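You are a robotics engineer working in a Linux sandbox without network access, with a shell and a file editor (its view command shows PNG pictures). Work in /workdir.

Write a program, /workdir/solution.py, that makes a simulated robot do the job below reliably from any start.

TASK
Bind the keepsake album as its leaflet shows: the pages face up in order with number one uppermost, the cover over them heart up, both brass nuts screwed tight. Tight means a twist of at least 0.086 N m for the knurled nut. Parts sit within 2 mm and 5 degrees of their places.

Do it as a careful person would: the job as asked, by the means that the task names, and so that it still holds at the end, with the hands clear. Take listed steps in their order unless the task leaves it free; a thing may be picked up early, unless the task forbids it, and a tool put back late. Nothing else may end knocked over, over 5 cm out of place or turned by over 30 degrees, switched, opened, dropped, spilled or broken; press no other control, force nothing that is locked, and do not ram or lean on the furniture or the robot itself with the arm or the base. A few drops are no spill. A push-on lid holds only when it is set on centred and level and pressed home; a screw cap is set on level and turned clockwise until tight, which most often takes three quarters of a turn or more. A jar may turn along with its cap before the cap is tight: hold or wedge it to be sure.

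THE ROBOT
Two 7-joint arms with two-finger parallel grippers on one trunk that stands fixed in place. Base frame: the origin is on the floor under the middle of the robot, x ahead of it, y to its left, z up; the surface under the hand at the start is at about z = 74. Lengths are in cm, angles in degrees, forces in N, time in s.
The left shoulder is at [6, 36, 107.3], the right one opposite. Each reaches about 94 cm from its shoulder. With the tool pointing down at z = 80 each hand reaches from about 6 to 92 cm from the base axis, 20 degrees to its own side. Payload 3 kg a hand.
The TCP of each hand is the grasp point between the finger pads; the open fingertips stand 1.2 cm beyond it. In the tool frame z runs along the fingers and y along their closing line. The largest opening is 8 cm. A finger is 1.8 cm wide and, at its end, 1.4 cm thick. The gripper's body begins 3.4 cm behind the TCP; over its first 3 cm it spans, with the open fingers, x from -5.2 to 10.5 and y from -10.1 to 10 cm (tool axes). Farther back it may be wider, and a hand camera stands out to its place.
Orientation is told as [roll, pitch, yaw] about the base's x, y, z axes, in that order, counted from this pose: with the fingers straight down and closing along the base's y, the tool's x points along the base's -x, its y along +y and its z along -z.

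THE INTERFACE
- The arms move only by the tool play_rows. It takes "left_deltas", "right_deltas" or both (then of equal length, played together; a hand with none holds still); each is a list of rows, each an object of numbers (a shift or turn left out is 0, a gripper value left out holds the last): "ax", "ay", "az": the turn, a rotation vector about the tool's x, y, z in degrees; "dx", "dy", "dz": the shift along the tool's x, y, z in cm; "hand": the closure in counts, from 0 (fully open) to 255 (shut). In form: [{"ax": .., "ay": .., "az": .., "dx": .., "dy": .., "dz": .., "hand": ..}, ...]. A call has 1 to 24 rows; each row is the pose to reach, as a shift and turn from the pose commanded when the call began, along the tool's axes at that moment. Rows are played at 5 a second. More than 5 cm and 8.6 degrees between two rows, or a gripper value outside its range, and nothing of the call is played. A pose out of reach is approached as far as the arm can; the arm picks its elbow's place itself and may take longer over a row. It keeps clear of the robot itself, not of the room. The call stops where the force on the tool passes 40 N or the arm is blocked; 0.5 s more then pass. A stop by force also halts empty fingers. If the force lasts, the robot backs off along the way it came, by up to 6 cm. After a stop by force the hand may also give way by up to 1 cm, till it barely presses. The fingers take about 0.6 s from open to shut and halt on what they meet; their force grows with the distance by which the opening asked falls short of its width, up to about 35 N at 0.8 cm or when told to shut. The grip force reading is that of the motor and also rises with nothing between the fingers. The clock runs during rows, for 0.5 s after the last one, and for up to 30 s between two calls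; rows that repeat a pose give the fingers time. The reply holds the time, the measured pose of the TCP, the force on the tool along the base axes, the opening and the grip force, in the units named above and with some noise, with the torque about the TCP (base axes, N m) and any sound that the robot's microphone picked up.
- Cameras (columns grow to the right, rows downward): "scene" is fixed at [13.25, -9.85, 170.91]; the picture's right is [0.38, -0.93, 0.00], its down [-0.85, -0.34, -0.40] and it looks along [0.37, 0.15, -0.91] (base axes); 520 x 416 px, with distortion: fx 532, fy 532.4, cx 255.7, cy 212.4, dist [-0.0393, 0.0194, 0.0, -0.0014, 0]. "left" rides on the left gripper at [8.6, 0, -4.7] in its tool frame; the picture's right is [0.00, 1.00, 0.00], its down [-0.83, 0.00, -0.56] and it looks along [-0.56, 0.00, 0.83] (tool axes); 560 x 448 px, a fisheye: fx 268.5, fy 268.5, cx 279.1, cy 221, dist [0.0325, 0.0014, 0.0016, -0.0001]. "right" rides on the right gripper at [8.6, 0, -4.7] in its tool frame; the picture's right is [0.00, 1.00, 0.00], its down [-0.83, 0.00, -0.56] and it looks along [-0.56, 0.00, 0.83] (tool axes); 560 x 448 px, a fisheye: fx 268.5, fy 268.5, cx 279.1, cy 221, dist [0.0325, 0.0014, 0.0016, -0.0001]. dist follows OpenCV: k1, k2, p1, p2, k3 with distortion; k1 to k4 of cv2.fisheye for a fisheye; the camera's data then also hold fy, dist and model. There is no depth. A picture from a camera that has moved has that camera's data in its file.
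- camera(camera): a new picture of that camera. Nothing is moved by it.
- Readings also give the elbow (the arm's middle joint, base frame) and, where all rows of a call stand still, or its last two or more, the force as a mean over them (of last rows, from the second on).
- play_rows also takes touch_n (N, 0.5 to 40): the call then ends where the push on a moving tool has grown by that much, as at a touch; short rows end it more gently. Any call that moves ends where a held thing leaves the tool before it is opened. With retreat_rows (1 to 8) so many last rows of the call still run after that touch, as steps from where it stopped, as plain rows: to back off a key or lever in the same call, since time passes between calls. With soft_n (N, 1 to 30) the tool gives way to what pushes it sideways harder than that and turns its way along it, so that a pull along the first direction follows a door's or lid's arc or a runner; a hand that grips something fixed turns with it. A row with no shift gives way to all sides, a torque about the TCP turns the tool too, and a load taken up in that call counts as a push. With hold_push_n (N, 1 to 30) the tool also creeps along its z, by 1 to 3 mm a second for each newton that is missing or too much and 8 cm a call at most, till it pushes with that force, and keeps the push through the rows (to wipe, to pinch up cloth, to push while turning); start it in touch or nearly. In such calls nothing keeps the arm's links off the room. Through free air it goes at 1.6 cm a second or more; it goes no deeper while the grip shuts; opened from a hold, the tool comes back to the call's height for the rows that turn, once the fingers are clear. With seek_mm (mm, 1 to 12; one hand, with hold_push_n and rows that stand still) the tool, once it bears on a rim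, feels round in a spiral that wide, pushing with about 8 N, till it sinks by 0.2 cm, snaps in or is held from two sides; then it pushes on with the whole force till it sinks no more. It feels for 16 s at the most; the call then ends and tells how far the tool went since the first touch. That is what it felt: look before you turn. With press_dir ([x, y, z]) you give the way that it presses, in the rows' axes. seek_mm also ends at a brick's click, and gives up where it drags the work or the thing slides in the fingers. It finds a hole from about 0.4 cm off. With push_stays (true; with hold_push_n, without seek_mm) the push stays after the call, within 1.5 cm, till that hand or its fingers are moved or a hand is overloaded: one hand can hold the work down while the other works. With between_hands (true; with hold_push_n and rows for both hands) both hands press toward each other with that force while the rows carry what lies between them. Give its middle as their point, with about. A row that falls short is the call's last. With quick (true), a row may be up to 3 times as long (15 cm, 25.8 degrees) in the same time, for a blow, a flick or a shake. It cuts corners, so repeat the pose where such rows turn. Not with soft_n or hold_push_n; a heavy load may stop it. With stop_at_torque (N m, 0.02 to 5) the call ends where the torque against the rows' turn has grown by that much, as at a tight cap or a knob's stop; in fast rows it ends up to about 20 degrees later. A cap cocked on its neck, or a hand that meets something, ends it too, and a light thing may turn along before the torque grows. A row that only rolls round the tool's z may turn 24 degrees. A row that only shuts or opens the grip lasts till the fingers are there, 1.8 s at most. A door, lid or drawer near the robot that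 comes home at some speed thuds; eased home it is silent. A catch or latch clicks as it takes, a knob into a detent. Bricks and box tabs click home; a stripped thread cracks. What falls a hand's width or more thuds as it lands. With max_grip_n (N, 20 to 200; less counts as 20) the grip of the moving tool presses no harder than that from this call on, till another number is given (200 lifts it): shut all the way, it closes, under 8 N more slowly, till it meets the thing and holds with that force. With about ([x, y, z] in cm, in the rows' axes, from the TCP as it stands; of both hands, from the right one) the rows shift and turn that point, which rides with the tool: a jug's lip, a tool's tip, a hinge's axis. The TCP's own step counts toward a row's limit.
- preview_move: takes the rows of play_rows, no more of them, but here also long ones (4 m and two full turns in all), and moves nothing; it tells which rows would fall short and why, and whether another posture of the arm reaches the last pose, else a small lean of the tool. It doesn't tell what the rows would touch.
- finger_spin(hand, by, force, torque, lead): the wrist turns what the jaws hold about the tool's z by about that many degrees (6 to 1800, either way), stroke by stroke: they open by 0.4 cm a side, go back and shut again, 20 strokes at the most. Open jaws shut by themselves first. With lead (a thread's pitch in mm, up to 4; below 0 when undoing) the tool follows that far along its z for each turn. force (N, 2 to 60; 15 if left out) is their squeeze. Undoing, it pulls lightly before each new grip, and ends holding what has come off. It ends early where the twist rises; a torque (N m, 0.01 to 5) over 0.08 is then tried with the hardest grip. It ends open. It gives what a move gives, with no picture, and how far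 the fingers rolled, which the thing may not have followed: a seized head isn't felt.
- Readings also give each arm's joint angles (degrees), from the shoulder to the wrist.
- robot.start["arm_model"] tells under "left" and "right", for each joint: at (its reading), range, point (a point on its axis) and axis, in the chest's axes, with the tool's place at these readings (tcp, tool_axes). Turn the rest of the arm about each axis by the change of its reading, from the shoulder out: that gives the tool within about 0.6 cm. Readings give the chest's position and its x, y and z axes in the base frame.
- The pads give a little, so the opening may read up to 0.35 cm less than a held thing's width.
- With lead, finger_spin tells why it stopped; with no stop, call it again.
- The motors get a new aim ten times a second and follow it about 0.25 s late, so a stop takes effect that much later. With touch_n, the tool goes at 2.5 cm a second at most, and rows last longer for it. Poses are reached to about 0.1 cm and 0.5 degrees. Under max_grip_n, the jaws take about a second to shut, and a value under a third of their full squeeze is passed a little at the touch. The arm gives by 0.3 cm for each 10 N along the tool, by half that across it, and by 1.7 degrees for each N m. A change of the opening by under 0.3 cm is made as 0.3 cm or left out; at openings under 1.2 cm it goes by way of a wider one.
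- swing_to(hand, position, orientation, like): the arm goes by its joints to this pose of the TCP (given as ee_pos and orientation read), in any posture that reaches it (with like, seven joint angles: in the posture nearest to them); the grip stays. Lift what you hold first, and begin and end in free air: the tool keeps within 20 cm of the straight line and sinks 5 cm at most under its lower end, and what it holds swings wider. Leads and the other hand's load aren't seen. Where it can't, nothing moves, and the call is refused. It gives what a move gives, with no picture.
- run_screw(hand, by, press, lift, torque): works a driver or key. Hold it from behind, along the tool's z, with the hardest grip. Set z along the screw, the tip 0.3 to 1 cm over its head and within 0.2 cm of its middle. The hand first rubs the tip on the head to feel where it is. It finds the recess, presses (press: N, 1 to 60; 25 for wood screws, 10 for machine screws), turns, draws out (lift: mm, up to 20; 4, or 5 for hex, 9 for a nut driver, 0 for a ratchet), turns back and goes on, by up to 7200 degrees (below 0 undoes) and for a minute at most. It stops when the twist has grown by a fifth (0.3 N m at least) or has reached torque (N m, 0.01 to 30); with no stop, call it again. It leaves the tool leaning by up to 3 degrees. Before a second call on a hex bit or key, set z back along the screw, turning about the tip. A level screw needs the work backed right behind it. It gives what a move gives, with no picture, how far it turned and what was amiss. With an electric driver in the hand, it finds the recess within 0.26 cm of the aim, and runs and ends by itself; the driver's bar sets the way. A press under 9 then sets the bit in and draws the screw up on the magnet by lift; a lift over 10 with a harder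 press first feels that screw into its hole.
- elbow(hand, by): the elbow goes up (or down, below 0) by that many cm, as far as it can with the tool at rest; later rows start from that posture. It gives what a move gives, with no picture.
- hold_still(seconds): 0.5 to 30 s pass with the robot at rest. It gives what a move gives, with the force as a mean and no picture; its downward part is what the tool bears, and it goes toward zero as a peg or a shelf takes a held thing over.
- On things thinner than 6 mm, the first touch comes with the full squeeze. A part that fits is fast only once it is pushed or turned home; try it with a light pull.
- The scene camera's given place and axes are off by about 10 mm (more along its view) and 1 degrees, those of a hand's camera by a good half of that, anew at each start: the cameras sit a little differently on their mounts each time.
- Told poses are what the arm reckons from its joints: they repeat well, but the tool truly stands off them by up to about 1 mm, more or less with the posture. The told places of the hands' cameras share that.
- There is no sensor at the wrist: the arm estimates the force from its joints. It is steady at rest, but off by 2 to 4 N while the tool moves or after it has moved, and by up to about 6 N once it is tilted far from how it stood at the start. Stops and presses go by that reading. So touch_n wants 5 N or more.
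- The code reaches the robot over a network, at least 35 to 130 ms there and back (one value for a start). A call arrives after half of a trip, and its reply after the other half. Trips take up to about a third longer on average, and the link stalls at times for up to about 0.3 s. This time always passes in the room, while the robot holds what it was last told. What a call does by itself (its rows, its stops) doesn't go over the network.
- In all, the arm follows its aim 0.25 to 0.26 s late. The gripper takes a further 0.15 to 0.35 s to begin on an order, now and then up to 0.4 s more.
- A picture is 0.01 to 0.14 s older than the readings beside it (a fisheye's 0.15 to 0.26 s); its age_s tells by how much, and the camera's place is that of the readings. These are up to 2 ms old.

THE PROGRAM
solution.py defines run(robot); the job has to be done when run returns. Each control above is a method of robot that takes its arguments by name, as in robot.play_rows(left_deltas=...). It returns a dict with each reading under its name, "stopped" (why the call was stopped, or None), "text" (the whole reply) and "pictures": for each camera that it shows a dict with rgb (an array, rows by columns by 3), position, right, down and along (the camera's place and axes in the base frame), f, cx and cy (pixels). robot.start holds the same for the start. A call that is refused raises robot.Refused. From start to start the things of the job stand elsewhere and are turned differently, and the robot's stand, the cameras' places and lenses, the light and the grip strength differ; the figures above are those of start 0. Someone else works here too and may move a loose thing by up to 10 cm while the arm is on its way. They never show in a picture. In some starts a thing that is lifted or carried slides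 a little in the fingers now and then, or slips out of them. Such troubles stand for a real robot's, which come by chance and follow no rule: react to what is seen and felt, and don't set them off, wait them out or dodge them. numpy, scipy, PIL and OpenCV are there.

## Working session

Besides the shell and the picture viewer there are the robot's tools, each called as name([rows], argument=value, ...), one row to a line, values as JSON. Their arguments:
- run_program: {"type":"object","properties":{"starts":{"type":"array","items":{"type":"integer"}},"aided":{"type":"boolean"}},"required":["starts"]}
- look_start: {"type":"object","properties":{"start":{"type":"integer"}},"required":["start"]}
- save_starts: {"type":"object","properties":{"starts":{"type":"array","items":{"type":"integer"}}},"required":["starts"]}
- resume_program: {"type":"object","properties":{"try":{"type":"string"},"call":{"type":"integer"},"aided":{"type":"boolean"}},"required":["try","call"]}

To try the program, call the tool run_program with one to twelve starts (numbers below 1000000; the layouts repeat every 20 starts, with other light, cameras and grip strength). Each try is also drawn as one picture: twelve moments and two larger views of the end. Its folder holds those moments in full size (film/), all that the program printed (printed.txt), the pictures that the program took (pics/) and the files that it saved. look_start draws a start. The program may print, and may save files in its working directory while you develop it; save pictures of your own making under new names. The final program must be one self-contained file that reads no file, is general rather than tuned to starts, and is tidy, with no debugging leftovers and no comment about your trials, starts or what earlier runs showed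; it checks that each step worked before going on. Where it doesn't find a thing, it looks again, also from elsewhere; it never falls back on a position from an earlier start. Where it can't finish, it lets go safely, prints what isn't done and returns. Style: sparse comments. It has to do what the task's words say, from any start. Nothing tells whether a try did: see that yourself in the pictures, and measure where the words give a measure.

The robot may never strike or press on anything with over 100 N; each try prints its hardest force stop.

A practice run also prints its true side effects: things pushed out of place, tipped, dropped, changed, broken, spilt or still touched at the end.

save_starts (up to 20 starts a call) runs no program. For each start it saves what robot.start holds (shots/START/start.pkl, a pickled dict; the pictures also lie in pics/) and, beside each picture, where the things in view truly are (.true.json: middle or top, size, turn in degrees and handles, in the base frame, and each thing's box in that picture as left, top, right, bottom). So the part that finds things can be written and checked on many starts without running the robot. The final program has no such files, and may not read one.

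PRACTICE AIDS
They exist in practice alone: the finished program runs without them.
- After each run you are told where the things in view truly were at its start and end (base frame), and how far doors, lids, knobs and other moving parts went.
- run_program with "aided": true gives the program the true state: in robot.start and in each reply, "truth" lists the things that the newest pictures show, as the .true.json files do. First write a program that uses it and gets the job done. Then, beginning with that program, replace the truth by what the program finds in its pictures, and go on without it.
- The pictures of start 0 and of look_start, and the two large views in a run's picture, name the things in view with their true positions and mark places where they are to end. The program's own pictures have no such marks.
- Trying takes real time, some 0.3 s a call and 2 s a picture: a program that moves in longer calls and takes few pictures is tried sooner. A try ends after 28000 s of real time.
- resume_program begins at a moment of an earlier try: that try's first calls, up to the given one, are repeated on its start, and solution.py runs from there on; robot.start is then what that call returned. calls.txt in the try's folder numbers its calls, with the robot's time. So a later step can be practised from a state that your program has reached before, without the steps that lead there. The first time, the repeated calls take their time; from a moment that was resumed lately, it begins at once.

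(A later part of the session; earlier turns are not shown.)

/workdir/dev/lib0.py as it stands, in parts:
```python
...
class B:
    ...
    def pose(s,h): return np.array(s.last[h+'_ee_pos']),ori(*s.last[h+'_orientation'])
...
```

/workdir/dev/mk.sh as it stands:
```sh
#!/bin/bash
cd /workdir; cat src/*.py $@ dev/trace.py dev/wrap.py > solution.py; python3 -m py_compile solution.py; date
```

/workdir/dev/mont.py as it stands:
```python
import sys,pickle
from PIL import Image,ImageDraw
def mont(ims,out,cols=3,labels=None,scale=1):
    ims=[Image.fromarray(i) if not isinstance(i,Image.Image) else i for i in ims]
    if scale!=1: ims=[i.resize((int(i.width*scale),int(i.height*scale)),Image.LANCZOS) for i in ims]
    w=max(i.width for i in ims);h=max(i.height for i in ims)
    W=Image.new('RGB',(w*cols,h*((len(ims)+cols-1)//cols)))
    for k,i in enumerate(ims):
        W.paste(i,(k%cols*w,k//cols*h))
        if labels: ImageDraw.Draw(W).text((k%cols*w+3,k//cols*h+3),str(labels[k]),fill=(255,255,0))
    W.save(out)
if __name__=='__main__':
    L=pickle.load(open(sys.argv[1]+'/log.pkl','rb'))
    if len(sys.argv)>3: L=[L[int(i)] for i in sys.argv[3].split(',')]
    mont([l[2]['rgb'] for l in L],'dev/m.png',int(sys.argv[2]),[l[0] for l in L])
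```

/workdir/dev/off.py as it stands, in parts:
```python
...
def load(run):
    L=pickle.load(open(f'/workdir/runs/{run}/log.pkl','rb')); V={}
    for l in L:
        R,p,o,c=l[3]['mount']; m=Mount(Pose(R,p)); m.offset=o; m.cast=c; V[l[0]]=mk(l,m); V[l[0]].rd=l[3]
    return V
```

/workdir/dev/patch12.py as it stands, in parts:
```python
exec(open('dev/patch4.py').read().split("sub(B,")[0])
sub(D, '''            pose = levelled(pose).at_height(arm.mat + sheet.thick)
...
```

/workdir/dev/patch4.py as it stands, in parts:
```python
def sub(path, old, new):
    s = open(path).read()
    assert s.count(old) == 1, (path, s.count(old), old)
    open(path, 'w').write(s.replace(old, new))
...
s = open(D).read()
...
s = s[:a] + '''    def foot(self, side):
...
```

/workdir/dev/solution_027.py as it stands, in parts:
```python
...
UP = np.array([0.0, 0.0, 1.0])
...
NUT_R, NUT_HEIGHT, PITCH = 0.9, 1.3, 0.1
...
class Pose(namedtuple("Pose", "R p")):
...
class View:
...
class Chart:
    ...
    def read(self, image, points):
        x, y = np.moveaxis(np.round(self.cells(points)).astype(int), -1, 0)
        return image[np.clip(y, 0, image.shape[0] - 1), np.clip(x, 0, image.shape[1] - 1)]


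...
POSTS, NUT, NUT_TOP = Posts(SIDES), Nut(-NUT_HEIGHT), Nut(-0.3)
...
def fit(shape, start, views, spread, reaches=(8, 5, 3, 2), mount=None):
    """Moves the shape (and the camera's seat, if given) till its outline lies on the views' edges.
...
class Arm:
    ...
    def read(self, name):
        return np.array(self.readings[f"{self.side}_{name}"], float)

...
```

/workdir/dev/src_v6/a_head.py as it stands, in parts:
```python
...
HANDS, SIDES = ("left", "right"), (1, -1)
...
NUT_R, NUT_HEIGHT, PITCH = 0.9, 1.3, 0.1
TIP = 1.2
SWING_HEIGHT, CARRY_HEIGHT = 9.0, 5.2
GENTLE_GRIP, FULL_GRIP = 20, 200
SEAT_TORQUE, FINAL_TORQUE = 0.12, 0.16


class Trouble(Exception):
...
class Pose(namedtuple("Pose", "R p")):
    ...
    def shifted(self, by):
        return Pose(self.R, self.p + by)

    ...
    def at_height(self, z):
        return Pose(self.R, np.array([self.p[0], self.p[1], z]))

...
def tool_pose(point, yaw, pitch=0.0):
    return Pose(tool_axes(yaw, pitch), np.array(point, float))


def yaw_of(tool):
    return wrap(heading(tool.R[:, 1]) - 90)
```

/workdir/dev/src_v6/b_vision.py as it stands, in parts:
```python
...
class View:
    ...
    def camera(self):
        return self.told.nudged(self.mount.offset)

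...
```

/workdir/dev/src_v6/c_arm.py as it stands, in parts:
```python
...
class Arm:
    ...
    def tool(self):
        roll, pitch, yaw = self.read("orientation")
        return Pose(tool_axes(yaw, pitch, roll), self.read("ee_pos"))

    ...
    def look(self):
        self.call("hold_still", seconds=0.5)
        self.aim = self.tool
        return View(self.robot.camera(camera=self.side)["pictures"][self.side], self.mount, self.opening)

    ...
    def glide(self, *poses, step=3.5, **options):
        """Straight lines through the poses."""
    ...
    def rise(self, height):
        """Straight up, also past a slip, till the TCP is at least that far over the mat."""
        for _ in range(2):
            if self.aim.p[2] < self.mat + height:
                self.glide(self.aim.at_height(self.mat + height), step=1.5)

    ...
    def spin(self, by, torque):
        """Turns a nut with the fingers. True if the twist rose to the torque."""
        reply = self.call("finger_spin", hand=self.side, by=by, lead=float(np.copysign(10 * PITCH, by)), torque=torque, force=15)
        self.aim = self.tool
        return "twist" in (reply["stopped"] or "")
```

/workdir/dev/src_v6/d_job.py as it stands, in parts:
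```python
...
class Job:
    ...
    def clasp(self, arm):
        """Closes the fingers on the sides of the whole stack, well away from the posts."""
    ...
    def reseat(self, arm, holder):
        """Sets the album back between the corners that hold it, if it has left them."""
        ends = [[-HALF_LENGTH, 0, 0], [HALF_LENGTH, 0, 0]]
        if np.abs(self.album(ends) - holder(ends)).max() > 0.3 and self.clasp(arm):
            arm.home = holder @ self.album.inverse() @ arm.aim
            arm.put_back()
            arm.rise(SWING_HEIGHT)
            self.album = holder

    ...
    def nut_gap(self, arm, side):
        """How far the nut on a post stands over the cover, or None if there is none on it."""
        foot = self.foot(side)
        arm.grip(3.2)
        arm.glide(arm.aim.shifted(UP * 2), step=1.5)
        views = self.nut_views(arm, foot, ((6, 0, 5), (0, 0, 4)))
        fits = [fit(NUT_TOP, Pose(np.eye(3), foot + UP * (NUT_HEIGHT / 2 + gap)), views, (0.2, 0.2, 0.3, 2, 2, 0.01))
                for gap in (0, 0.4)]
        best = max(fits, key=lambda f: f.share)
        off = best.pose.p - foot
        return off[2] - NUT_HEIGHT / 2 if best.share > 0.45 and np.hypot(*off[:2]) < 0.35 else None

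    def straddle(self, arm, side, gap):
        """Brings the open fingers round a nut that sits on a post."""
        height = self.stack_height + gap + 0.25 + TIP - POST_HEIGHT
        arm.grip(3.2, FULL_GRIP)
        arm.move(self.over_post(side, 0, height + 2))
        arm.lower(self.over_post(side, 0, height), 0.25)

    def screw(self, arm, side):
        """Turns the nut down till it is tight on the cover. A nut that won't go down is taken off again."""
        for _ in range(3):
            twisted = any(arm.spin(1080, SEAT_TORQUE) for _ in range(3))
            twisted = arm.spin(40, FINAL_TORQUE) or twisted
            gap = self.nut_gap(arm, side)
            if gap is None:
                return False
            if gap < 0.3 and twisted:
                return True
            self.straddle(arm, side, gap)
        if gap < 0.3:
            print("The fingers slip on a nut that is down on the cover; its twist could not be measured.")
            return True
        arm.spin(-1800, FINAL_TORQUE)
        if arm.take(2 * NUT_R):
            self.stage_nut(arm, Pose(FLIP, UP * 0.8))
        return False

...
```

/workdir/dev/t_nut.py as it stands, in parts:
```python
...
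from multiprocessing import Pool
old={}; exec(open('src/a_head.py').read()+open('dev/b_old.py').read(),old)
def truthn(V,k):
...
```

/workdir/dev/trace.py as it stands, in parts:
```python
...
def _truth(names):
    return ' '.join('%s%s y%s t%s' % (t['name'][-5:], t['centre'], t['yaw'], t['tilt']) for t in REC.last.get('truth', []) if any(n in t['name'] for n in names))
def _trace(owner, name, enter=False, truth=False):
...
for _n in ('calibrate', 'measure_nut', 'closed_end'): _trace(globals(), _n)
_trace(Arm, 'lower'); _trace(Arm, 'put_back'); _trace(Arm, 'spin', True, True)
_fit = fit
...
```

resume_program(try="028_start2321", call=270, aided=true)

```text
start 2321: the program ran to its end; ended at 630 s after 6 calls; force stops 0; side effects: none; picture: runs/031_start2321/film.png
truly, at the start (base frame, cm): page four middle [57.7, -20.6, 76.1], turned -90.0 degrees; page three middle [47.7, 29.4, 76.1], turned -90.0 degrees; page two middle [57.7, 29.4, 76.1], turned -90.0 degrees; page one middle [47.7, -20.6, 76.1], turned -90.0 degrees; front cover middle [37.7, 29.4, 76.1], turned -90.0 degrees; knurled nut middle [52.3, -8.5, 75.5], turned -155.0 degrees; knurled nut middle [29.8, -11.3, 75.5], turned 12.0 degrees; keepsake album leaflet middle [78.4, 3.1, 87.3], turned -97.0 degrees; back cover with posts middle [50.2, 4.4, 76.3], turned -90.0 degrees; keepsake album project board middle [46.2, 4.4, 74.9], turned -90.0 degrees; cardboard base middle [72.7, 50.7, 74.5], turned 84.0 degrees
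truly, at the end (base frame, cm): page four middle [50.2, 4.0, 75.6], turned -90.0 degrees; page three middle [50.2, 4.1, 75.9], turned -90.0 degrees; page two middle [50.2, 4.0, 76.2], turned -90.0 degrees; page one middle [50.2, 4.0, 76.6], turned -90.0 degrees; front cover middle [50.2, 4.1, 76.9], turned -90.0 degrees; knurled nut middle [48.4, 9.8, 77.8], turned -61.0 degrees; knurled nut middle [52.2, 9.8, 77.8], turned 110.0 degrees; back cover with posts middle [50.2, 4.0, 76.3], turned -90.0 degrees; keepsake album project board middle [46.3, 4.0, 74.9], turned -90.0 degrees; keepsake album leaflet middle [78.4, 3.1, 87.3], turned -97.0 degrees
start 481.1 [51.94, 10.19, 79.05] [0.0, -0.2, -0.3] [-3.9, 0.7, 4.7] 1.71 None
    [('cover', [50.1, 4.5, 76.9], -90.0, 0), ('d nut', [48.2, 10.2, 77.8], -61.0, 0), ('d nut', [52.0, 10.2, 78.2], 12.0, 0), ('posts', [50.1, 4.4, 76.3], -90.0, 0), ('board', [46.2, 4.4, 74.9], -90.0, 0)]
spin 546.0 [51.92, 10.11, 79.57] [-0.4, 0.5, -83.3] [-1.9, 0.0, -0.1] 8.0 the force on the tool changed by as much as was asked; the commanded pose is now the measured one
['fingers rolled: 800.0', 'strokes: 5']
    [('cover', [50.2, 4.0, 76.9], -90.0, 0), ('d nut', [48.4, 9.8, 77.8], -61.0, 0), ('d nut', [52.2, 9.8, 78.0], -67.0, 0), ('posts', [50.3, 4.0, 76.3], -90.0, 0), ('board', [46.3, 4.0, 74.9], -90.0, 0)]
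spin 622.0 [52.04, 9.7, 79.32] [-0.4, 0.9, -105.2] [-0.2, 1.9, -2.0] 2.75 the twist at the wrist rose to the torque asked for
['fingers rolled: 922.0', 'strokes: 8']
    [('cover', [50.1, 4.1, 76.9], -90.0, 0), ('d nut', [48.3, 9.8, 77.8], -61.0, 0), ('d nut', [52.1, 9.8, 77.8], 112.0, 0), ('posts', [50.2, 4.0, 76.3], -90.0, 0), ('board', [46.3, 4.0, 74.9], -90.0, 0)]
spin 629.5 [52.03, 9.68, 79.33] [-0.9, 0.4, -145.0] [-0.5, 1.7, -0.8] 2.78 None
['fingers rolled: 40.0', 'strokes: 1']
    [('cover', [50.2, 4.1, 76.9], -90.0, 0), ('d nut', [48.4, 9.8, 77.8], -61.0, 0), ('d nut', [52.2, 9.8, 77.8], 110.0, 0), ('posts', [50.2, 4.0, 76.3], -90.0, 0), ('board', [46.3, 4.0, 74.9], -90.0, 0)]
```

```bash
cd /workdir; grep -h 'STOP finger_spin' runs/*/trace.txt | sed 's/.*STOP//' | cut -c1-90 | sort | uniq -c; grep -l 'STOP finger_spin the force' runs/*/trace.txt; grep -h -A1 'STOP finger_spin the twist' runs/026*/trace.txt | grep fingers | sort | uniq -c | sort -rn | head -30;  grep -c 'finger_spin' runs/02[78]*/calls.txt | tr '\n' ' '; for r in runs/02[78]* runs/013*; do awk '/finger_spin/{printf "%.0f ", $2-p} {p=$2} END{print ""}' $r/calls.txt; done
```

```text
      4  finger_spin the grip shut on nothing
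     12  finger_spin the jaws are shut, and hold nothing
    118  finger_spin the twist at the wrist rose to the torque asked for
      8     ['fingers rolled: 624.0', 'strokes: 6']
      6     ['fingers rolled: 2.0', 'strokes: 2']
      3     ['fingers rolled: 624.0', 'strokes: 7']
      2     ['fingers rolled: 631.0', 'strokes: 6']
      1     ['fingers rolled: 642.0', 'strokes: 6']
      1     ['fingers rolled: 625.0', 'strokes: 6']
      1     ['fingers rolled: 615.0', 'strokes: 7']
      1     ['fingers rolled: 615.0', 'strokes: 6']
      1     ['fingers rolled: 596.0', 'strokes: 6']
      1     ['fingers rolled: 594.0', 'strokes: 6']
      1     ['fingers rolled: 590.0', 'strokes: 6']
      1     ['fingers rolled: 583.0', 'strokes: 6']
      1     ['fingers rolled: 582.0', 'strokes: 6']
      1     ['fingers rolled: 572.0', 'strokes: 6']
      1     ['fingers rolled: 572.0', 'strokes: 5']
      1     ['fingers rolled: 12.0', 'strokes: 2']
runs/027_start300/calls.txt:6 runs/027_start301/calls.txt:6 runs/027_start302/calls.txt:6 runs/027_start303/calls.txt:6 runs/027_start304/calls.txt:6 runs/027_start305/calls.txt:6 runs/027_start306/calls.txt:6 runs/027_start307/calls.txt:6 runs/027_start308/calls.txt:6 runs/027_start309/calls.txt:6 runs/027_start310/calls.txt:6 runs/027_start311/calls.txt:6 runs/028_start1320/calls.txt:6 runs/028_start2321/calls.txt:6 runs/028_start312/calls.txt:6 runs/028_start313/calls.txt:6 runs/028_start314/calls.txt:6 runs/028_start315/calls.txt:6 runs/028_start316/calls.txt:6 runs/028_start317/calls.txt:6 runs/028_start318/calls.txt:6 runs/028_start319/calls.txt:6 runs/028_start3322/calls.txt:6 runs/028_start4323/calls.txt:6 62 59 7 61 64 7 
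62 47 13 62 55 7 
63 58 8 63 57 7 
62 55 12 63 55 15 
62 56 7 62 64 6 
62 56 7 62 56 15 
63 56 16 61 55 12 
62 55 7 62 55 7 
62 55 7 62 55 15 
61 55 8 62 55 7 
60 46 12 60 46 14 
62 47 13 62 55 12 
62 55 15 62 62 7 
62 55 7 65 74 7 
62 57 7 62 55 7 
63 50 7 63 63 7 
62 64 16 62 47 12 
63 56 8 63 58 16 
62 46 7 62 62 14 
62 62 8 62 62 7 
64 64 13 64 57 16 
62 55 7 62 62 8 
63 51 16 65 57 16 
62 54 7 62 63 8 
62 48 15 62 57 7 
62 55 7 62 55 8 
62 56 12 62 62 14 
62 62 7 61 56 6 
62 55 7 62 55 8 
62 48 8 62 62 7 
63 56 7 62 57 7 
61 55 7 61 48 7 
62 55 7 62 56 8 
61 54 7 62 55 7 
62 71 14 62 55 12 
62 55 6 61 64 8 
```

```bash
cd /workdir; cat > solution.py <<'E'
def show(tag, r):
    if 't' in r: print(tag, round(r['t'],1), r['left_ee_pos'], r['left_orientation'], r['left_joint angles'][-1], r['left_ft_force'], r['left_width'], (r.get('stopped') or '')[:30], [l for l in r['text'].split('\n') if 'roll' in l or 'stroke' in l])
    else: print('   ', [(t['centre'], t['yaw']) for t in r.get('truth', []) if any(k in t['name'] for k in ('nut','back','board'))])
def run(robot):
    show('start', robot.start)
    print(robot.start['arm_model']['left']['range'] if 'arm_model' in robot.start else '')
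    for by in (60, 100, 160, 170, 320, 100, 100, 200, 400):
        r = robot.finger_spin(hand='left', by=by, lead=1.0, torque=.12, force=15)
        show('spin %d' % by, r)
        show('cam', robot.camera(camera='left'))
E
```

```text
(no output)
```

resume_program(try="028_start2321", call=270, aided=true)

```text
start 2321: the program ran to its end; ended at 645 s after 18 calls; force stops 0; side effects: album nut0 is still touched; picture: runs/032_start2321/film.png
truly, at the start (base frame, cm): page four middle [57.7, -20.6, 76.1], turned -90.0 degrees; page three middle [47.7, 29.4, 76.1], turned -90.0 degrees; page two middle [57.7, 29.4, 76.1], turned -90.0 degrees; page one middle [47.7, -20.6, 76.1], turned -90.0 degrees; front cover middle [37.7, 29.4, 76.1], turned -90.0 degrees; knurled nut middle [52.3, -8.5, 75.5], turned -155.0 degrees; knurled nut middle [29.8, -11.3, 75.5], turned 12.0 degrees; keepsake album leaflet middle [78.4, 3.1, 87.3], turned -97.0 degrees; back cover with posts middle [50.2, 4.4, 76.3], turned -90.0 degrees; keepsake album project board middle [46.2, 4.4, 74.9], turned -90.0 degrees; cardboard base middle [72.7, 50.7, 74.5], turned 84.0 degrees
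truly, at the end (base frame, cm): page four middle [50.1, 4.3, 75.6], turned -90.0 degrees; page three middle [50.1, 4.4, 75.9], turned -90.0 degrees; page two middle [50.1, 4.4, 76.2], turned -90.0 degrees; page one middle [50.1, 4.3, 76.6], turned -89.0 degrees; front cover middle [50.1, 4.4, 76.9], turned -90.0 degrees; knurled nut middle [48.2, 10.1, 77.8], turned -60.0 degrees; knurled nut middle [52.0, 10.2, 77.8], turned -159.0 degrees; back cover with posts middle [50.2, 4.3, 76.3], turned -90.0 degrees; keepsake album project board middle [46.2, 4.4, 74.9], turned -90.0 degrees; keepsake album leaflet middle [78.4, 3.1, 87.3], turned -97.0 degrees
start 481.1 [51.94, 10.19, 79.05] [0.0, -0.2, -0.3] 28.2 [-3.9, 0.7, 4.7] 1.71  []
[[-164.0, 164.0], [-99.0, 99.0], [-164.0, 164.0], [6.0, 174.0], [-164.0, 164.0], [-33.0, 179.0], [-209.0, 119.0]]
spin 60 487.2 [51.94, 10.21, 78.77] [-0.1, -0.2, -60.2] -22.4 [-0.4, 0.7, 0.4] 2.81  ['fingers rolled: 60.0', 'strokes: 1']
    [([48.2, 10.2, 77.8], -61.0), ([52.0, 10.2, 78.2], -48.0), ([50.1, 4.4, 76.3], -90.0), ([46.2, 4.4, 74.9], -90.0)]
spin 100 495.3 [51.99, 10.11, 78.76] [0.1, 0.3, -160.2] -105.6 [-1.4, 2.1, -2.7] 2.84  ['fingers rolled: 100.0', 'strokes: 2']
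    [([48.2, 10.2, 77.8], -61.0), ([52.0, 10.2, 78.2], -148.0), ([50.1, 4.4, 76.3], -90.0), ([46.2, 4.4, 74.9], -90.0)]
spin 160 512.3 [51.96, 10.06, 78.71] [0.0, 0.2, 159.6] -140.5 [-1.2, 2.3, -1.5] 2.81  ['fingers rolled: 160.0', 'strokes: 3']
    [([48.3, 10.1, 77.8], -61.0), ([52.1, 10.1, 78.2], 52.0), ([50.2, 4.3, 76.3], -90.0), ([46.2, 4.4, 74.9], -90.0)]
spin 170 528.5 [52.0, 10.1, 78.74] [-0.1, 0.2, 109.9] -185.1 [-0.7, -0.2, -1.3] 2.73  ['fingers rolled: 170.0', 'strokes: 2']
    [([48.3, 10.1, 77.8], -60.0), ([52.1, 10.1, 78.1], -117.0), ([50.2, 4.3, 76.3], -90.0), ([46.2, 4.4, 74.9], -90.0)]
spin 320 555.6 [51.94, 10.08, 78.71] [0.0, 0.3, 149.8] -148.5 [-2.4, -0.2, -1.6] 2.84  ['fingers rolled: 320.0', 'strokes: 3']
    [([48.2, 10.1, 77.8], -60.0), ([52.0, 10.2, 78.0], -78.0), ([50.2, 4.3, 76.3], -90.0), ([46.2, 4.4, 74.9], -90.0)]
spin 100 569.7 [51.98, 10.08, 78.69] [0.0, 0.6, 109.9] -184.7 [0.7, -0.1, -2.6] 2.75  ['fingers rolled: 100.0', 'strokes: 2']
    [([48.2, 10.1, 77.8], -60.0), ([52.0, 10.2, 78.0], -178.0), ([50.2, 4.3, 76.3], -90.0), ([46.2, 4.4, 74.9], -90.0)]
spin 100 590.7 [51.97, 10.06, 78.69] [0.2, 0.3, 129.7] -166.9 [-1.3, 1.7, -0.5] 2.73  ['fingers rolled: 100.0', 'strokes: 2']
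    [([48.4, 10.2, 77.8], -60.0), ([52.2, 10.2, 78.0], 82.0), ([50.3, 4.4, 76.3], -90.0), ([46.2, 4.4, 74.9], -90.0)]
spin 200 607.4 [52.01, 10.03, 78.68] [0.3, 0.1, 109.9] -184.9 [0.7, 0.1, -1.4] 2.81  ['fingers rolled: 200.0', 'strokes: 2']
    [([48.2, 10.1, 77.8], -60.0), ([52.0, 10.1, 77.9], -117.0), ([50.1, 4.3, 76.3], -90.0), ([46.2, 4.4, 74.9], -90.0)]
spin 400 645.0 [51.99, 10.07, 78.66] [-0.1, -0.9, -110.4] -62.2 [0.5, 1.7, -1.0] 2.81  ['fingers rolled: 400.0', 'strokes: 4']
    [([48.2, 10.1, 77.8], -60.0), ([52.0, 10.2, 77.8], -159.0), ([50.2, 4.3, 76.3], -90.0), ([46.2, 4.4, 74.9], -90.0)]
```

```bash
cd /workdir; cp dev/solution_027.py solution.py; diff <(cat src/*.py) solution.py && echo same; python3 - <<'E'
exec(open('dev/off.py').read())
import json
from PIL import Image
V=load('029_start2321'); m=V[max(V)].mount
def v(n):
    j=json.load(open(f'runs/028_start2321/pics/{n}_left.json')); j['rgb']=np.array(Image.open(f'runs/028_start2321/pics/{n}_left.png').convert('RGB'))
    return View(j,m,3.2)
views=[v(322),v(325)]
for dx,dy in ((0,0),(0,0.2),(0.4,0),(-0.4,0.2),(0,-0.35)):
    foot=np.array([51.98+dx,10.2+dy,77.1])
    for reaches in ((8,5,3,2),(16,12,8,5,3,2)):
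        fs=[fit(NUT_TOP, Pose(np.eye(3), foot + UP * (NUT_HEIGHT / 2 + gap)), views, (0.2, 0.2, 0.3, 2, 2, 0.01),reaches) for gap in (0,0.4)]
        print(dx,dy,reaches[0],[(f.pose.p-foot, round(f.share,2)) for f in fs])
E
```

```text
same
0 0 8 [(array([ 0.11, -0.33,  0.64]), 0.82), (array([ 0.11, -0.33,  0.65]), 0.82)]
0 0 16 [(array([ 0.11, -0.33,  0.64]), 0.82), (array([ 0.11, -0.33,  0.65]), 0.82)]
0 0.2 8 [(array([ 0.11, -0.53,  0.64]), 0.82), (array([ 0.11, -0.53,  0.65]), 0.82)]
0 0.2 16 [(array([ 0.11, -0.53,  0.64]), 0.82), (array([ 0.11, -0.53,  0.65]), 0.82)]
0.4 0 8 [(array([-0.29, -0.33,  0.64]), 0.82), (array([-0.29, -0.33,  0.64]), 0.82)]
0.4 0 16 [(array([-0.29, -0.33,  0.64]), 0.82), (array([-0.29, -0.33,  0.64]), 0.82)]
-0.4 0.2 8 [(array([ 0.08, -0.35,  0.97]), 0.2), (array([ 0.49, -0.53,  0.66]), 0.83)]
-0.4 0.2 16 [(array([ 0.5 , -0.53,  0.65]), 0.82), (array([ 0.5 , -0.53,  0.65]), 0.84)]
0 -0.35 8 [(array([0.11, 0.02, 0.64]), 0.82), (array([0.11, 0.02, 0.65]), 0.82)]
0 -0.35 16 [(array([0.11, 0.02, 0.64]), 0.82), (array([0.11, 0.02, 0.65]), 0.82)]
```

```bash
cd /workdir; cat > dev/patch13.py <<'E'
exec(open('dev/patch4.py').read().split("sub(B,")[0])
sub('src/a_head.py', 'SEAT_TORQUE, FINAL_TORQUE = 0.12, 0.16\n', 'SEAT_TORQUE, FINAL_TORQUE = 0.12, 0.16\nSTROKE = 100\n')
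sub(D, '''        return off[2] - NUT_HEIGHT / 2 if best.share > 0.45 and np.hypot(*off[:2]) < 0.35 else None
''', '''        if best.share < 0.45 or np.hypot(*off[:2]) > 0.75:
            return None
        gap = off[2] - NUT_HEIGHT / 2
        if gap < 0.3:
            self.album = self.album.shifted(off * [1, 1, 0])
        return gap
''')
sub(D, '''    def screw(self, arm, side):
''', '''    def wind(self, arm):
        """Turns the nut in strokes so short that no finger comes between the posts. True if the twist rose."""
        start = tool_pose(arm.aim.p, self.yaw + STROKE / 2).at_height(self.album.p[2] + self.stack_height + TIP + 0.4)
        arm.spin(STROKE / 2, SEAT_TORQUE)
        for _ in range(30):
            if arm.opening < 2 * NUT_R or not arm.glide(start):
                break
            if arm.spin(STROKE, SEAT_TORQUE):
                if arm.glide(start):
                    arm.spin(40, FINAL_TORQUE)
                return True
        return False

    def screw(self, arm, side):
''')
sub(D, '''            twisted = any(arm.spin(1080, SEAT_TORQUE) for _ in range(3))
            twisted = arm.spin(40, FINAL_TORQUE) or twisted
''', '''            twisted = self.wind(arm)
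''')
sub(D, '''holder(ends)).max() > 0.3 and self.clasp(arm):''', '''holder(ends)).max() > 0.8 and self.clasp(arm):''')
sub('dev/trace.py', "_trace(Arm, 'spin', True, True)", '''_sp = Arm.spin
def _spin(s, by, tq):
    a = yaw_of(s.tool); r = _sp(s, by, tq)
    print('   [%d t%.0f] spin %d %.2f yaw %.0f>%.0f j7 %.0f' % (REC.n, REC.last['t'], by, tq, a, yaw_of(s.tool), s.read('joint angles')[6]), s.tool.p, 'w', s.opening, r, _truth(['nut', 'posts']).replace('d nut', 'N'))
    return r
Arm.spin = _spin''')
E
python3 dev/patch13.py && cat > dev/verify.py <<'E'


# ---- dev check: after the job, tries each nut again at the torque that counts
_sq0 = Job.square
def _sq1(s, arm):
    _sq0(s, arm)
    for side in SIDES:
        arm.rise(SWING_HEIGHT); s.straddle(arm, side, 0.15); arm.look()
        print('VERIFY before', _truth(['nut']))
        ok = arm.spin(40, 0.10); arm.look()
        print('VERIFY', side, ok, _truth(['nut']))
    arm.rise(SWING_HEIGHT)
Job.square = _sq1
E
dev/mk.sh dev/verify.py; awk 'length>130{print FILENAME": "FNR": "length}' src/*.py
```

```text
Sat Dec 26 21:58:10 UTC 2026
```

run_program(starts=[2321,324,325,334,338,330], aided=true)

```text
start 2321: the program ran to its end; ended at 889 s after 381 calls; force stops 0; side effects: none; picture: runs/033_start2321/film.png
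truly, at the start (base frame, cm): page four middle [57.7, -20.6, 76.1], turned -90.0 degrees; page three middle [47.7, 29.4, 76.1], turned -90.0 degrees; page two middle [57.7, 29.4, 76.1], turned -90.0 degrees; page one middle [47.7, -20.6, 76.1], turned -90.0 degrees; front cover middle [37.7, 29.4, 76.1], turned -90.0 degrees; knurled nut middle [52.3, -8.5, 75.5], turned -155.0 degrees; knurled nut middle [29.8, -11.3, 75.5], turned 12.0 degrees; keepsake album leaflet middle [78.4, 3.1, 87.3], turned -97.0 degrees; back cover with posts middle [50.2, 4.4, 76.3], turned -90.0 degrees; keepsake album project board middle [46.2, 4.4, 74.9], turned -90.0 degrees; cardboard base middle [72.7, 50.7, 74.5], turned 84.0 degrees
truly, at the end (base frame, cm): page four middle [50.2, 4.3, 75.6], turned -90.0 degrees; page three middle [50.2, 4.3, 75.9], turned -90.0 degrees; page two middle [50.2, 4.4, 76.2], turned -90.0 degrees; page one middle [50.2, 4.4, 76.6], turned -90.0 degrees; front cover middle [50.2, 4.4, 76.9], turned -91.0 degrees; knurled nut middle [48.3, 10.1, 77.8], turned -62.0 degrees; knurled nut middle [52.1, 10.1, 77.8], turned 105.0 degrees

start 324: the program ran to its end; ended at 890 s after 415 calls; force stops 0; side effects: none; picture: runs/033_start324/film.png
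truly, at the start (base frame, cm): page four middle [57.7, -25.6, 76.1], turned -90.0 degrees; page three middle [47.7, 24.4, 76.1], turned -90.0 degrees; page two middle [57.7, 24.4, 76.1], turned -90.0 degrees; page one middle [47.7, -25.6, 76.1], turned -90.0 degrees; front cover middle [37.7, 24.4, 76.1], turned -90.0 degrees; knurled nut middle [35.0, -26.1, 75.5], turned 33.0 degrees; knurled nut middle [60.4, -15.3, 75.5], turned -40.0 degrees; keepsake album leaflet middle [78.7, 3.7, 87.3], turned -92.0 degrees; cardboard base middle [69.3, 50.0, 74.5], turned 94.0 degrees; back cover with posts middle [50.2, -0.6, 76.3], turned -90.0 degrees; keepsake album project board middle [46.2, -0.6, 74.9], turned -90.0 degrees
truly, at the end (base frame, cm): page four middle [50.3, -0.6, 75.6], turned -90.0 degrees; page three middle [50.3, -0.6, 75.9], turned -90.0 degrees; page two middle [50.3, -0.6, 76.2], turned -90.0 degrees; page one middle [50.3, -0.6, 76.6], turned -90.0 degrees; front cover middle [50.3, -0.6, 76.9], turned -90.0 degrees; knurled nut middle [52.2, 5.3, 77.8], turned 125.0 degrees; knurled nut middle [48.4, 5.3, 77.8], turned 56.0 degrees

start 325: the program ran to its end; ended at 847 s after 389 calls; force stops 0; side effects: none; picture: runs/033_start325/film.png
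truly, at the start (base frame, cm): page four middle [57.7, -30.6, 76.1], turned -90.0 degrees; page three middle [47.7, 19.4, 76.1], turned -90.0 degrees; page two middle [57.7, 19.4, 76.1], turned -90.0 degrees; page one middle [47.7, -30.6, 76.1], turned -90.0 degrees; front cover middle [37.7, 19.4, 76.1], turned -90.0 degrees; knurled nut middle [38.7, -12.6, 75.5], turned -30.0 degrees; knurled nut middle [30.8, -11.7, 75.5], turned -74.0 degrees; back cover with posts middle [50.2, -5.6, 76.3], turned -90.0 degrees; keepsake album project board middle [46.2, -5.6, 74.9], turned -90.0 degrees; keepsake album leaflet middle [75.7, 0.4, 87.3], turned -90.0 degrees; cardboard base middle [52.4, 42.9, 74.5], turned 103.0 degrees
truly, at the end (base frame, cm): page four middle [50.3, -5.6, 75.6], turned -90.0 degrees; page three middle [50.3, -5.6, 75.9], turned -90.0 degrees; page two middle [50.3, -5.6, 76.2], turned -90.0 degrees; page one middle [50.3, -5.6, 76.6], turned -90.0 degrees; front cover middle [50.3, -5.7, 76.9], turned -90.0 degrees; knurled nut middle [48.3, 0.2, 77.8], turned 72.0 degrees; knurled nut middle [52.1, 0.2, 77.8], turned 25.0 degrees

start 334: the program ran to its end; ended at 814 s after 377 calls; force stops 0; side effects: none; picture: runs/033_start334/film.png
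truly, at the start (base frame, cm): page four middle [57.7, -35.6, 76.1], turned -90.0 degrees; page three middle [47.7, 14.4, 76.1], turned -90.0 degrees; page two middle [57.7, 14.4, 76.1], turned -90.0 degrees; page one middle [47.7, -35.6, 76.1], turned -90.0 degrees; front cover middle [37.7, 14.4, 76.1], turned -90.0 degrees; knurled nut middle [37.4, -16.9, 75.5], turned 130.0 degrees; knurled nut middle [48.1, -25.8, 75.5], turned 137.0 degrees; keepsake album leaflet middle [75.8, -10.3, 87.3], turned -92.0 degrees; cardboard base middle [56.5, 37.7, 74.5], turned 78.0 degrees; back cover with posts middle [50.2, -10.6, 76.3], turned -90.0 degrees; keepsake album project board middle [46.2, -10.6, 74.9], turned -90.0 degrees
truly, at the end (base frame, cm): page four middle [50.3, -10.6, 75.6], turned -90.0 degrees; page three middle [50.3, -10.6, 75.9], turned -90.0 degrees; page two middle [50.3, -10.6, 76.2], turned -90.0 degrees; page one middle [50.3, -10.6, 76.6], turned -90.0 degrees; front cover middle [50.3, -10.6, 76.9], turned -90.0 degrees; knurled nut middle [52.1, -4.8, 77.8], turned -132.0 degrees; knurled nut middle [48.3, -4.8, 77.8], turned -124.0 degrees

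start 338: the program ran to its end; ended at 877 s after 377 calls; force stops 0; side effects: none; picture: runs/033_start338/film.png
truly, at the start (base frame, cm): page four middle [67.7, -20.6, 76.1], turned -90.0 degrees; page three middle [57.7, 29.4, 76.1], turned -90.0 degrees; page two middle [67.7, 29.4, 76.1], turned -90.0 degrees; page one middle [57.7, -20.6, 76.1], turned -90.0 degrees; front cover middle [47.7, 29.4, 76.1], turned -90.0 degrees; knurled nut middle [50.0, 11.5, 75.5], turned -93.0 degrees; knurled nut middle [53.4, -2.6, 75.5], turned -18.0 degrees; back cover with posts middle [60.2, 4.4, 76.3], turned -90.0 degrees; keepsake album project board middle [56.2, 4.4, 74.9], turned -90.0 degrees; keepsake album leaflet middle [88.9, 9.3, 87.3], turned -91.0 degrees; cardboard base middle [71.7, 54.9, 74.5], turned 81.0 degrees
truly, at the end (base frame, cm): page four middle [60.3, 4.3, 75.6], turned -90.0 degrees; page three middle [60.2, 4.3, 75.9], turned -90.0 degrees; page two middle [60.2, 4.3, 76.2], turned -90.0 degrees; page one middle [60.3, 4.3, 76.6], turned -90.0 degrees; front cover middle [60.2, 4.3, 76.9], turned -90.0 degrees; knurled nut middle [62.1, 10.1, 77.8], turned -15.0 degrees; knurled nut middle [58.3, 10.1, 77.8], turned 76.0 degrees

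start 330: the program ran to its end; ended at 941 s after 419 calls; force stops 0; side effects: none; picture: runs/033_start330/film.png
truly, at the start (base frame, cm): page four middle [62.7, -25.6, 76.1], turned -90.0 degrees; page three middle [52.7, 24.4, 76.1], turned -90.0 degrees; page two middle [62.7, 24.4, 76.1], turned -90.0 degrees; page one middle [52.7, -25.6, 76.1], turned -90.0 degrees; front cover middle [42.7, 24.4, 76.1], turned -90.0 degrees; knurled nut middle [40.5, 3.2, 75.5], turned -115.0 degrees; knurled nut middle [38.5, -27.1, 75.5], turned -23.0 degrees; back cover with posts middle [55.2, -0.6, 76.3], turned -90.0 degrees; keepsake album project board middle [51.2, -0.6, 74.9], turned -90.0 degrees; keepsake album leaflet middle [82.8, -9.6, 87.3], turned -87.0 degrees; cardboard base middle [72.4, 47.9, 74.5], turned 72.0 degrees
truly, at the end (base frame, cm): page four middle [55.2, -0.6, 75.6], turned -91.0 degrees; page three middle [55.2, -0.7, 75.9], turned -91.0 degrees; page two middle [55.2, -0.6, 76.2], turned -91.0 degrees; page one middle [55.2, -0.6, 76.6], turned -90.0 degrees; front cover middle [55.2, -0.6, 76.9], turned -91.0 degrees; knurled nut middle [57.1, 5.2, 77.8], turned -19.0 degrees; knurled nut middle [53.3, 5.2, 77.8], turned 75.0 degrees
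```

```bash
cd /workdir; cp dev/solution_027.py solution.py; grep -E 'spin |VERIFY|screw|nut_gap ->|rolled' runs/033_start2321/trace.txt | sed 's/  */ /g; s/d nut/N/g' | grep -v "rolled: 100.0', 'strokes: 1'" | cut -c1-190 | head -70
```

```text
 [232 t312] > screw [left 1]
 ['fingers rolled: 50.0', 'strokes: 1']
 [233 t318] spin 50 0.12 yaw 0>-50 j7 -11 [48.28 10.11 78.84] w 2.78 False N[48.4, 10.1, 78.2] y155.0 t0 N[29.8, -11.3, 75.5] y12.0 t0 posts[50.3, 4.3, 76.3] y-90.0 t0
 ['fingers rolled: 100.0', 'strokes: 2']
 [235 t330] spin 100 0.12 yaw 50>-50 j7 -10 [48.21 10.14 78.61] w 2.81 False N[48.3, 10.2, 78.2] y55.0 t0 N[29.8, -11.3, 75.5] y12.0 t0 posts[50.2, 4.4, 76.3] y-90.0 t0
 ['fingers rolled: 100.0', 'strokes: 2']
 [237 t341] spin 100 0.12 yaw 50>-50 j7 -10 [48.27 10.08 78.66] w 2.84 False N[48.3, 10.1, 78.2] y-44.0 t0 N[29.8, -11.3, 75.5] y12.0 t0 posts[50.2, 4.3, 76.3] y-90.0 t0
 ['fingers rolled: 100.0', 'strokes: 2']
 [239 t353] spin 100 0.12 yaw 49>-51 j7 -10 [48.31 10.18 78.67] w 2.84 False N[48.4, 10.2, 78.2] y-144.0 t0 N[29.8, -11.3, 75.5] y12.0 t0 posts[50.2, 4.4, 76.3] y-90.0 t0
 ['fingers rolled: 100.0', 'strokes: 2']
 [241 t365] spin 100 0.12 yaw 50>-50 j7 -10 [48.16 10.15 78.64] w 2.81 False N[48.3, 10.1, 78.1] y115.0 t0 N[29.8, -11.3, 75.5] y12.0 t0 posts[50.2, 4.3, 76.3] y-90.0 t0
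 ['fingers rolled: 100.0', 'strokes: 2']
 [243 t377] spin 100 0.12 yaw 50>-50 j7 -9 [48.24 10.09 78.64] w 2.81 False N[48.3, 10.2, 78.1] y17.0 t0 N[29.8, -11.3, 75.5] y12.0 t0 posts[50.2, 4.4, 76.3] y-90.0 t0
 ['fingers rolled: 100.0', 'strokes: 2']
 [245 t388] spin 100 0.12 yaw 50>-50 j7 -9 [48.24 10.15 78.66] w 2.84 False N[48.3, 10.2, 78.1] y-83.0 t0 N[29.8, -11.3, 75.5] y12.0 t0 posts[50.2, 4.4, 76.3] y-90.0 t0
 ['fingers rolled: 100.0', 'strokes: 2']
 [247 t400] spin 100 0.12 yaw 50>-50 j7 -9 [48.24 10.17 78.65] w 2.84 False N[48.3, 10.1, 78.0] y176.0 t0 N[29.8, -11.3, 75.5] y12.0 t0 posts[50.2, 4.3, 76.3] y-90.0 t0
 ['fingers rolled: 100.0', 'strokes: 2']
 [249 t411] spin 100 0.12 yaw 50>-50 j7 -9 [48.26 10.07 78.6 ] w 2.84 False N[48.3, 10.1, 78.0] y77.0 t0 N[29.8, -11.3, 75.5] y12.0 t0 posts[50.2, 4.3, 76.3] y-90.0 t0
 ['fingers rolled: 100.0', 'strokes: 2']
 [251 t423] spin 100 0.12 yaw 50>-50 j7 -9 [48.22 10.09 78.67] w 2.78 False N[48.2, 10.2, 78.0] y-24.0 t0 N[29.8, -11.3, 75.5] y12.0 t0 posts[50.1, 4.4, 76.3] y-90.0 t0
 ['fingers rolled: 100.0', 'strokes: 2']
 [253 t434] spin 100 0.12 yaw 50>-50 j7 -9 [48.22 10.11 78.64] w 2.78 False N[48.2, 10.2, 78.0] y-124.0 t0 N[29.8, -11.3, 75.5] y12.0 t0 posts[50.1, 4.4, 76.3] y-90.0 t0
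 ['fingers rolled: 100.0', 'strokes: 2']
 [255 t446] spin 100 0.12 yaw 50>-51 j7 -9 [48.26 10.1 78.66] w 2.81 False N[48.3, 10.2, 77.9] y137.0 t0 N[29.8, -11.3, 75.5] y12.0 t0 posts[50.2, 4.4, 76.3] y-90.0 t0
 ['fingers rolled: 100.0', 'strokes: 2']
 [257 t458] spin 100 0.12 yaw 50>-50 j7 -8 [48.2 10.16 78.62] w 2.81 False N[48.3, 10.2, 77.9] y37.0 t0 N[29.8, -11.3, 75.5] y12.0 t0 posts[50.2, 4.4, 76.3] y-90.0 t0
 ['fingers rolled: 100.0', 'strokes: 2']
 [259 t469] spin 100 0.12 yaw 50>-50 j7 -9 [48.2 10.14 78.64] w 2.81 False N[48.3, 10.2, 77.9] y-64.0 t0 N[29.8, -11.3, 75.5] y12.0 t0 posts[50.2, 4.3, 76.3] y-90.0 t0
 ['fingers rolled: 100.0', 'strokes: 2']
 [261 t481] spin 100 0.12 yaw 50>-50 j7 -9 [48.28 10.15 78.63] w 2.78 False N[48.4, 10.2, 77.9] y-161.0 t0 N[29.8, -11.3, 75.5] y12.0 t0 posts[50.2, 4.4, 76.3] y-90.0 t0
 ['fingers rolled: 100.0', 'strokes: 2']
 [263 t492] spin 100 0.12 yaw 50>-50 j7 -9 [48.25 10.11 78.67] w 2.81 False N[48.3, 10.2, 77.8] y99.0 t0 N[29.8, -11.3, 75.5] y12.0 t0 posts[50.2, 4.4, 76.3] y-90.0 t0
 ['fingers rolled: 100.0', 'strokes: 2']
 [265 t504] spin 100 0.12 yaw 50>-50 j7 -9 [48.27 10.11 78.65] w 2.84 False N[48.3, 10.2, 77.8] y-1.0 t0 N[29.8, -11.3, 75.5] y12.0 t0 posts[50.2, 4.4, 76.3] y-90.0 t0
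 [267] STOP finger_spin the twist at the wrist rose to the torque asked for
 ['fingers rolled: 63.0', 'strokes: 3']
 [267 t522] spin 100 0.12 yaw 50>-34 j7 4 [48.28 10.15 78.66] w 2.78 True N[48.3, 10.2, 77.8] y-60.0 t0 N[29.8, -11.3, 75.5] y12.0 t0 posts[50.2, 4.4, 76.3] y-90.0 t0
 ['fingers rolled: 40.0', 'strokes: 2']
 [269 t542] spin 40 0.16 yaw 50>26 j7 54 [48.24 10.16 78.65] w 2.73 False N[48.4, 10.2, 77.8] y-62.0 t0 N[29.8, -11.3, 75.5] y12.0 t0 posts[50.2, 4.4, 76.3] y-90.0 t0
 [277] nut_gap -> 0.02 N[48.4, 10.2, 77.8] y-62.0 t0 N[29.8, -11.3, 75.5] y12.0 t0
 [277] screw -> True N[48.4, 10.2, 77.8] y-62.0 t0 N[29.8, -11.3, 75.5] y12.0 t0
 [302 t583] > screw [left -1]
 ['fingers rolled: 50.0', 'strokes: 1']
 [303 t589] spin 50 0.12 yaw -1>-50 j7 -14 [52.09 10.11 78.73] w 2.81 False N[48.4, 10.2, 77.8] y-62.0 t0 N[52.2, 10.1, 78.2] y-38.0 t0 posts[50.2, 4.4, 76.3] y-90.0 t0
 ['fingers rolled: 100.0', 'strokes: 2']
 [305 t600] spin 100 0.12 yaw 50>-50 j7 -14 [52.02 10.13 78.64] w 2.84 False N[48.3, 10.2, 77.8] y-61.0 t0 N[52.1, 10.2, 78.2] y-138.0 t0 posts[50.2, 4.4, 76.3] y-90.0 t0
 ['fingers rolled: 100.0', 'strokes: 2']
 [307 t612] spin 100 0.12 yaw 50>-50 j7 -13 [52.11 10.07 78.62] w 2.84 False N[48.3, 10.2, 77.8] y-62.0 t0 N[52.1, 10.1, 78.2] y122.0 t0 posts[50.2, 4.3, 76.3] y-90.0 t0
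 ['fingers rolled: 100.0', 'strokes: 2']
 [309 t624] spin 100 0.12 yaw 50>-50 j7 -13 [52.08 10.17 78.68] w 2.81 False N[48.3, 10.3, 77.8] y-61.0 t0 N[52.1, 10.3, 78.1] y22.0 t0 posts[50.2, 4.5, 76.3] y-90.0 t0
 ['fingers rolled: 100.0', 'strokes: 2']
 [311 t635] spin 100 0.12 yaw 50>-50 j7 -13 [52.07 10.14 78.67] w 2.81 False N[48.4, 10.2, 77.8] y-62.0 t0 N[52.2, 10.2, 78.1] y-79.0 t0 posts[50.2, 4.4, 76.3] y-90.0 t0
 ['fingers rolled: 100.0', 'strokes: 2']
 [313 t647] spin 100 0.12 yaw 50>-50 j7 -12 [52.06 10.09 78.65] w 2.84 False N[48.3, 10.2, 77.8] y-61.0 t0 N[52.1, 10.2, 78.1] y-178.0 t0 posts[50.2, 4.4, 76.3] y-90.0 t0
 ['fingers rolled: 100.0', 'strokes: 2']
 [315 t658] spin 100 0.12 yaw 50>-50 j7 -12 [52.1 10.05 78.62] w 2.84 False N[48.3, 10.2, 77.8] y-62.0 t0 N[52.1, 10.1, 78.1] y81.0 t0 posts[50.2, 4.3, 76.3] y-90.0 t0
 ['fingers rolled: 100.0', 'strokes: 2']
 [317 t670] spin 100 0.12 yaw 50>-50 j7 -12 [52.03 10.1 78.64] w 2.81 False N[48.3, 10.2, 77.8] y-61.0 t0 N[52.1, 10.2, 78.0] y-18.0 t0 posts[50.2, 4.4, 76.3] y-90.0 t0
 ['fingers rolled: 100.0', 'strokes: 2']
 [319 t682] spin 100 0.12 yaw 49>-51 j7 -12 [52.02 10.15 78.63] w 2.67 False N[48.3, 10.2, 77.8] y-61.0 t0 N[52.1, 10.2, 78.0] y-119.0 t0 posts[50.2, 4.4, 76.3] y-90.0 t0
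 ['fingers rolled: 100.0', 'strokes: 2']
 [321 t693] spin 100 0.12 yaw 50>-50 j7 -12 [52.04 10.12 78.63] w 2.81 False N[48.3, 10.1, 77.8] y-61.0 t0 N[52.1, 10.1, 78.0] y141.0 t0 posts[50.2, 4.3, 76.3] y-90.0 t0
 ['fingers rolled: 100.0', 'strokes: 2']
 [323 t704] spin 100 0.12 yaw 50>-50 j7 -12 [52.12 10.06 78.67] w 2.84 False N[48.4, 10.1, 77.8] y-62.0 t0 N[52.2, 10.1, 78.0] y41.0 t0 posts[50.2, 4.3, 76.3] y-90.0 t0
 ['fingers rolled: 100.0', 'strokes: 2']
 [325 t716] spin 100 0.12 yaw 50>-50 j7 -12 [52.05 10.09 78.64] w 2.81 False N[48.3, 10.1, 77.8] y-61.0 t0 N[52.1, 10.1, 77.9] y-60.0 t0 posts[50.2, 4.3, 76.3] y-90.0 t0
 ['fingers rolled: 100.0', 'strokes: 2']
 [327 t728] spin 100 0.12 yaw 50>-50 j7 -12 [52.05 10.06 78.67] w 2.78 False N[48.3, 10.2, 77.8] y-61.0 t0 N[52.1, 10.2, 77.9] y-160.0 t0 posts[50.2, 4.4, 76.3] y-90.0 t0
 ['fingers rolled: 100.0', 'strokes: 2']
```

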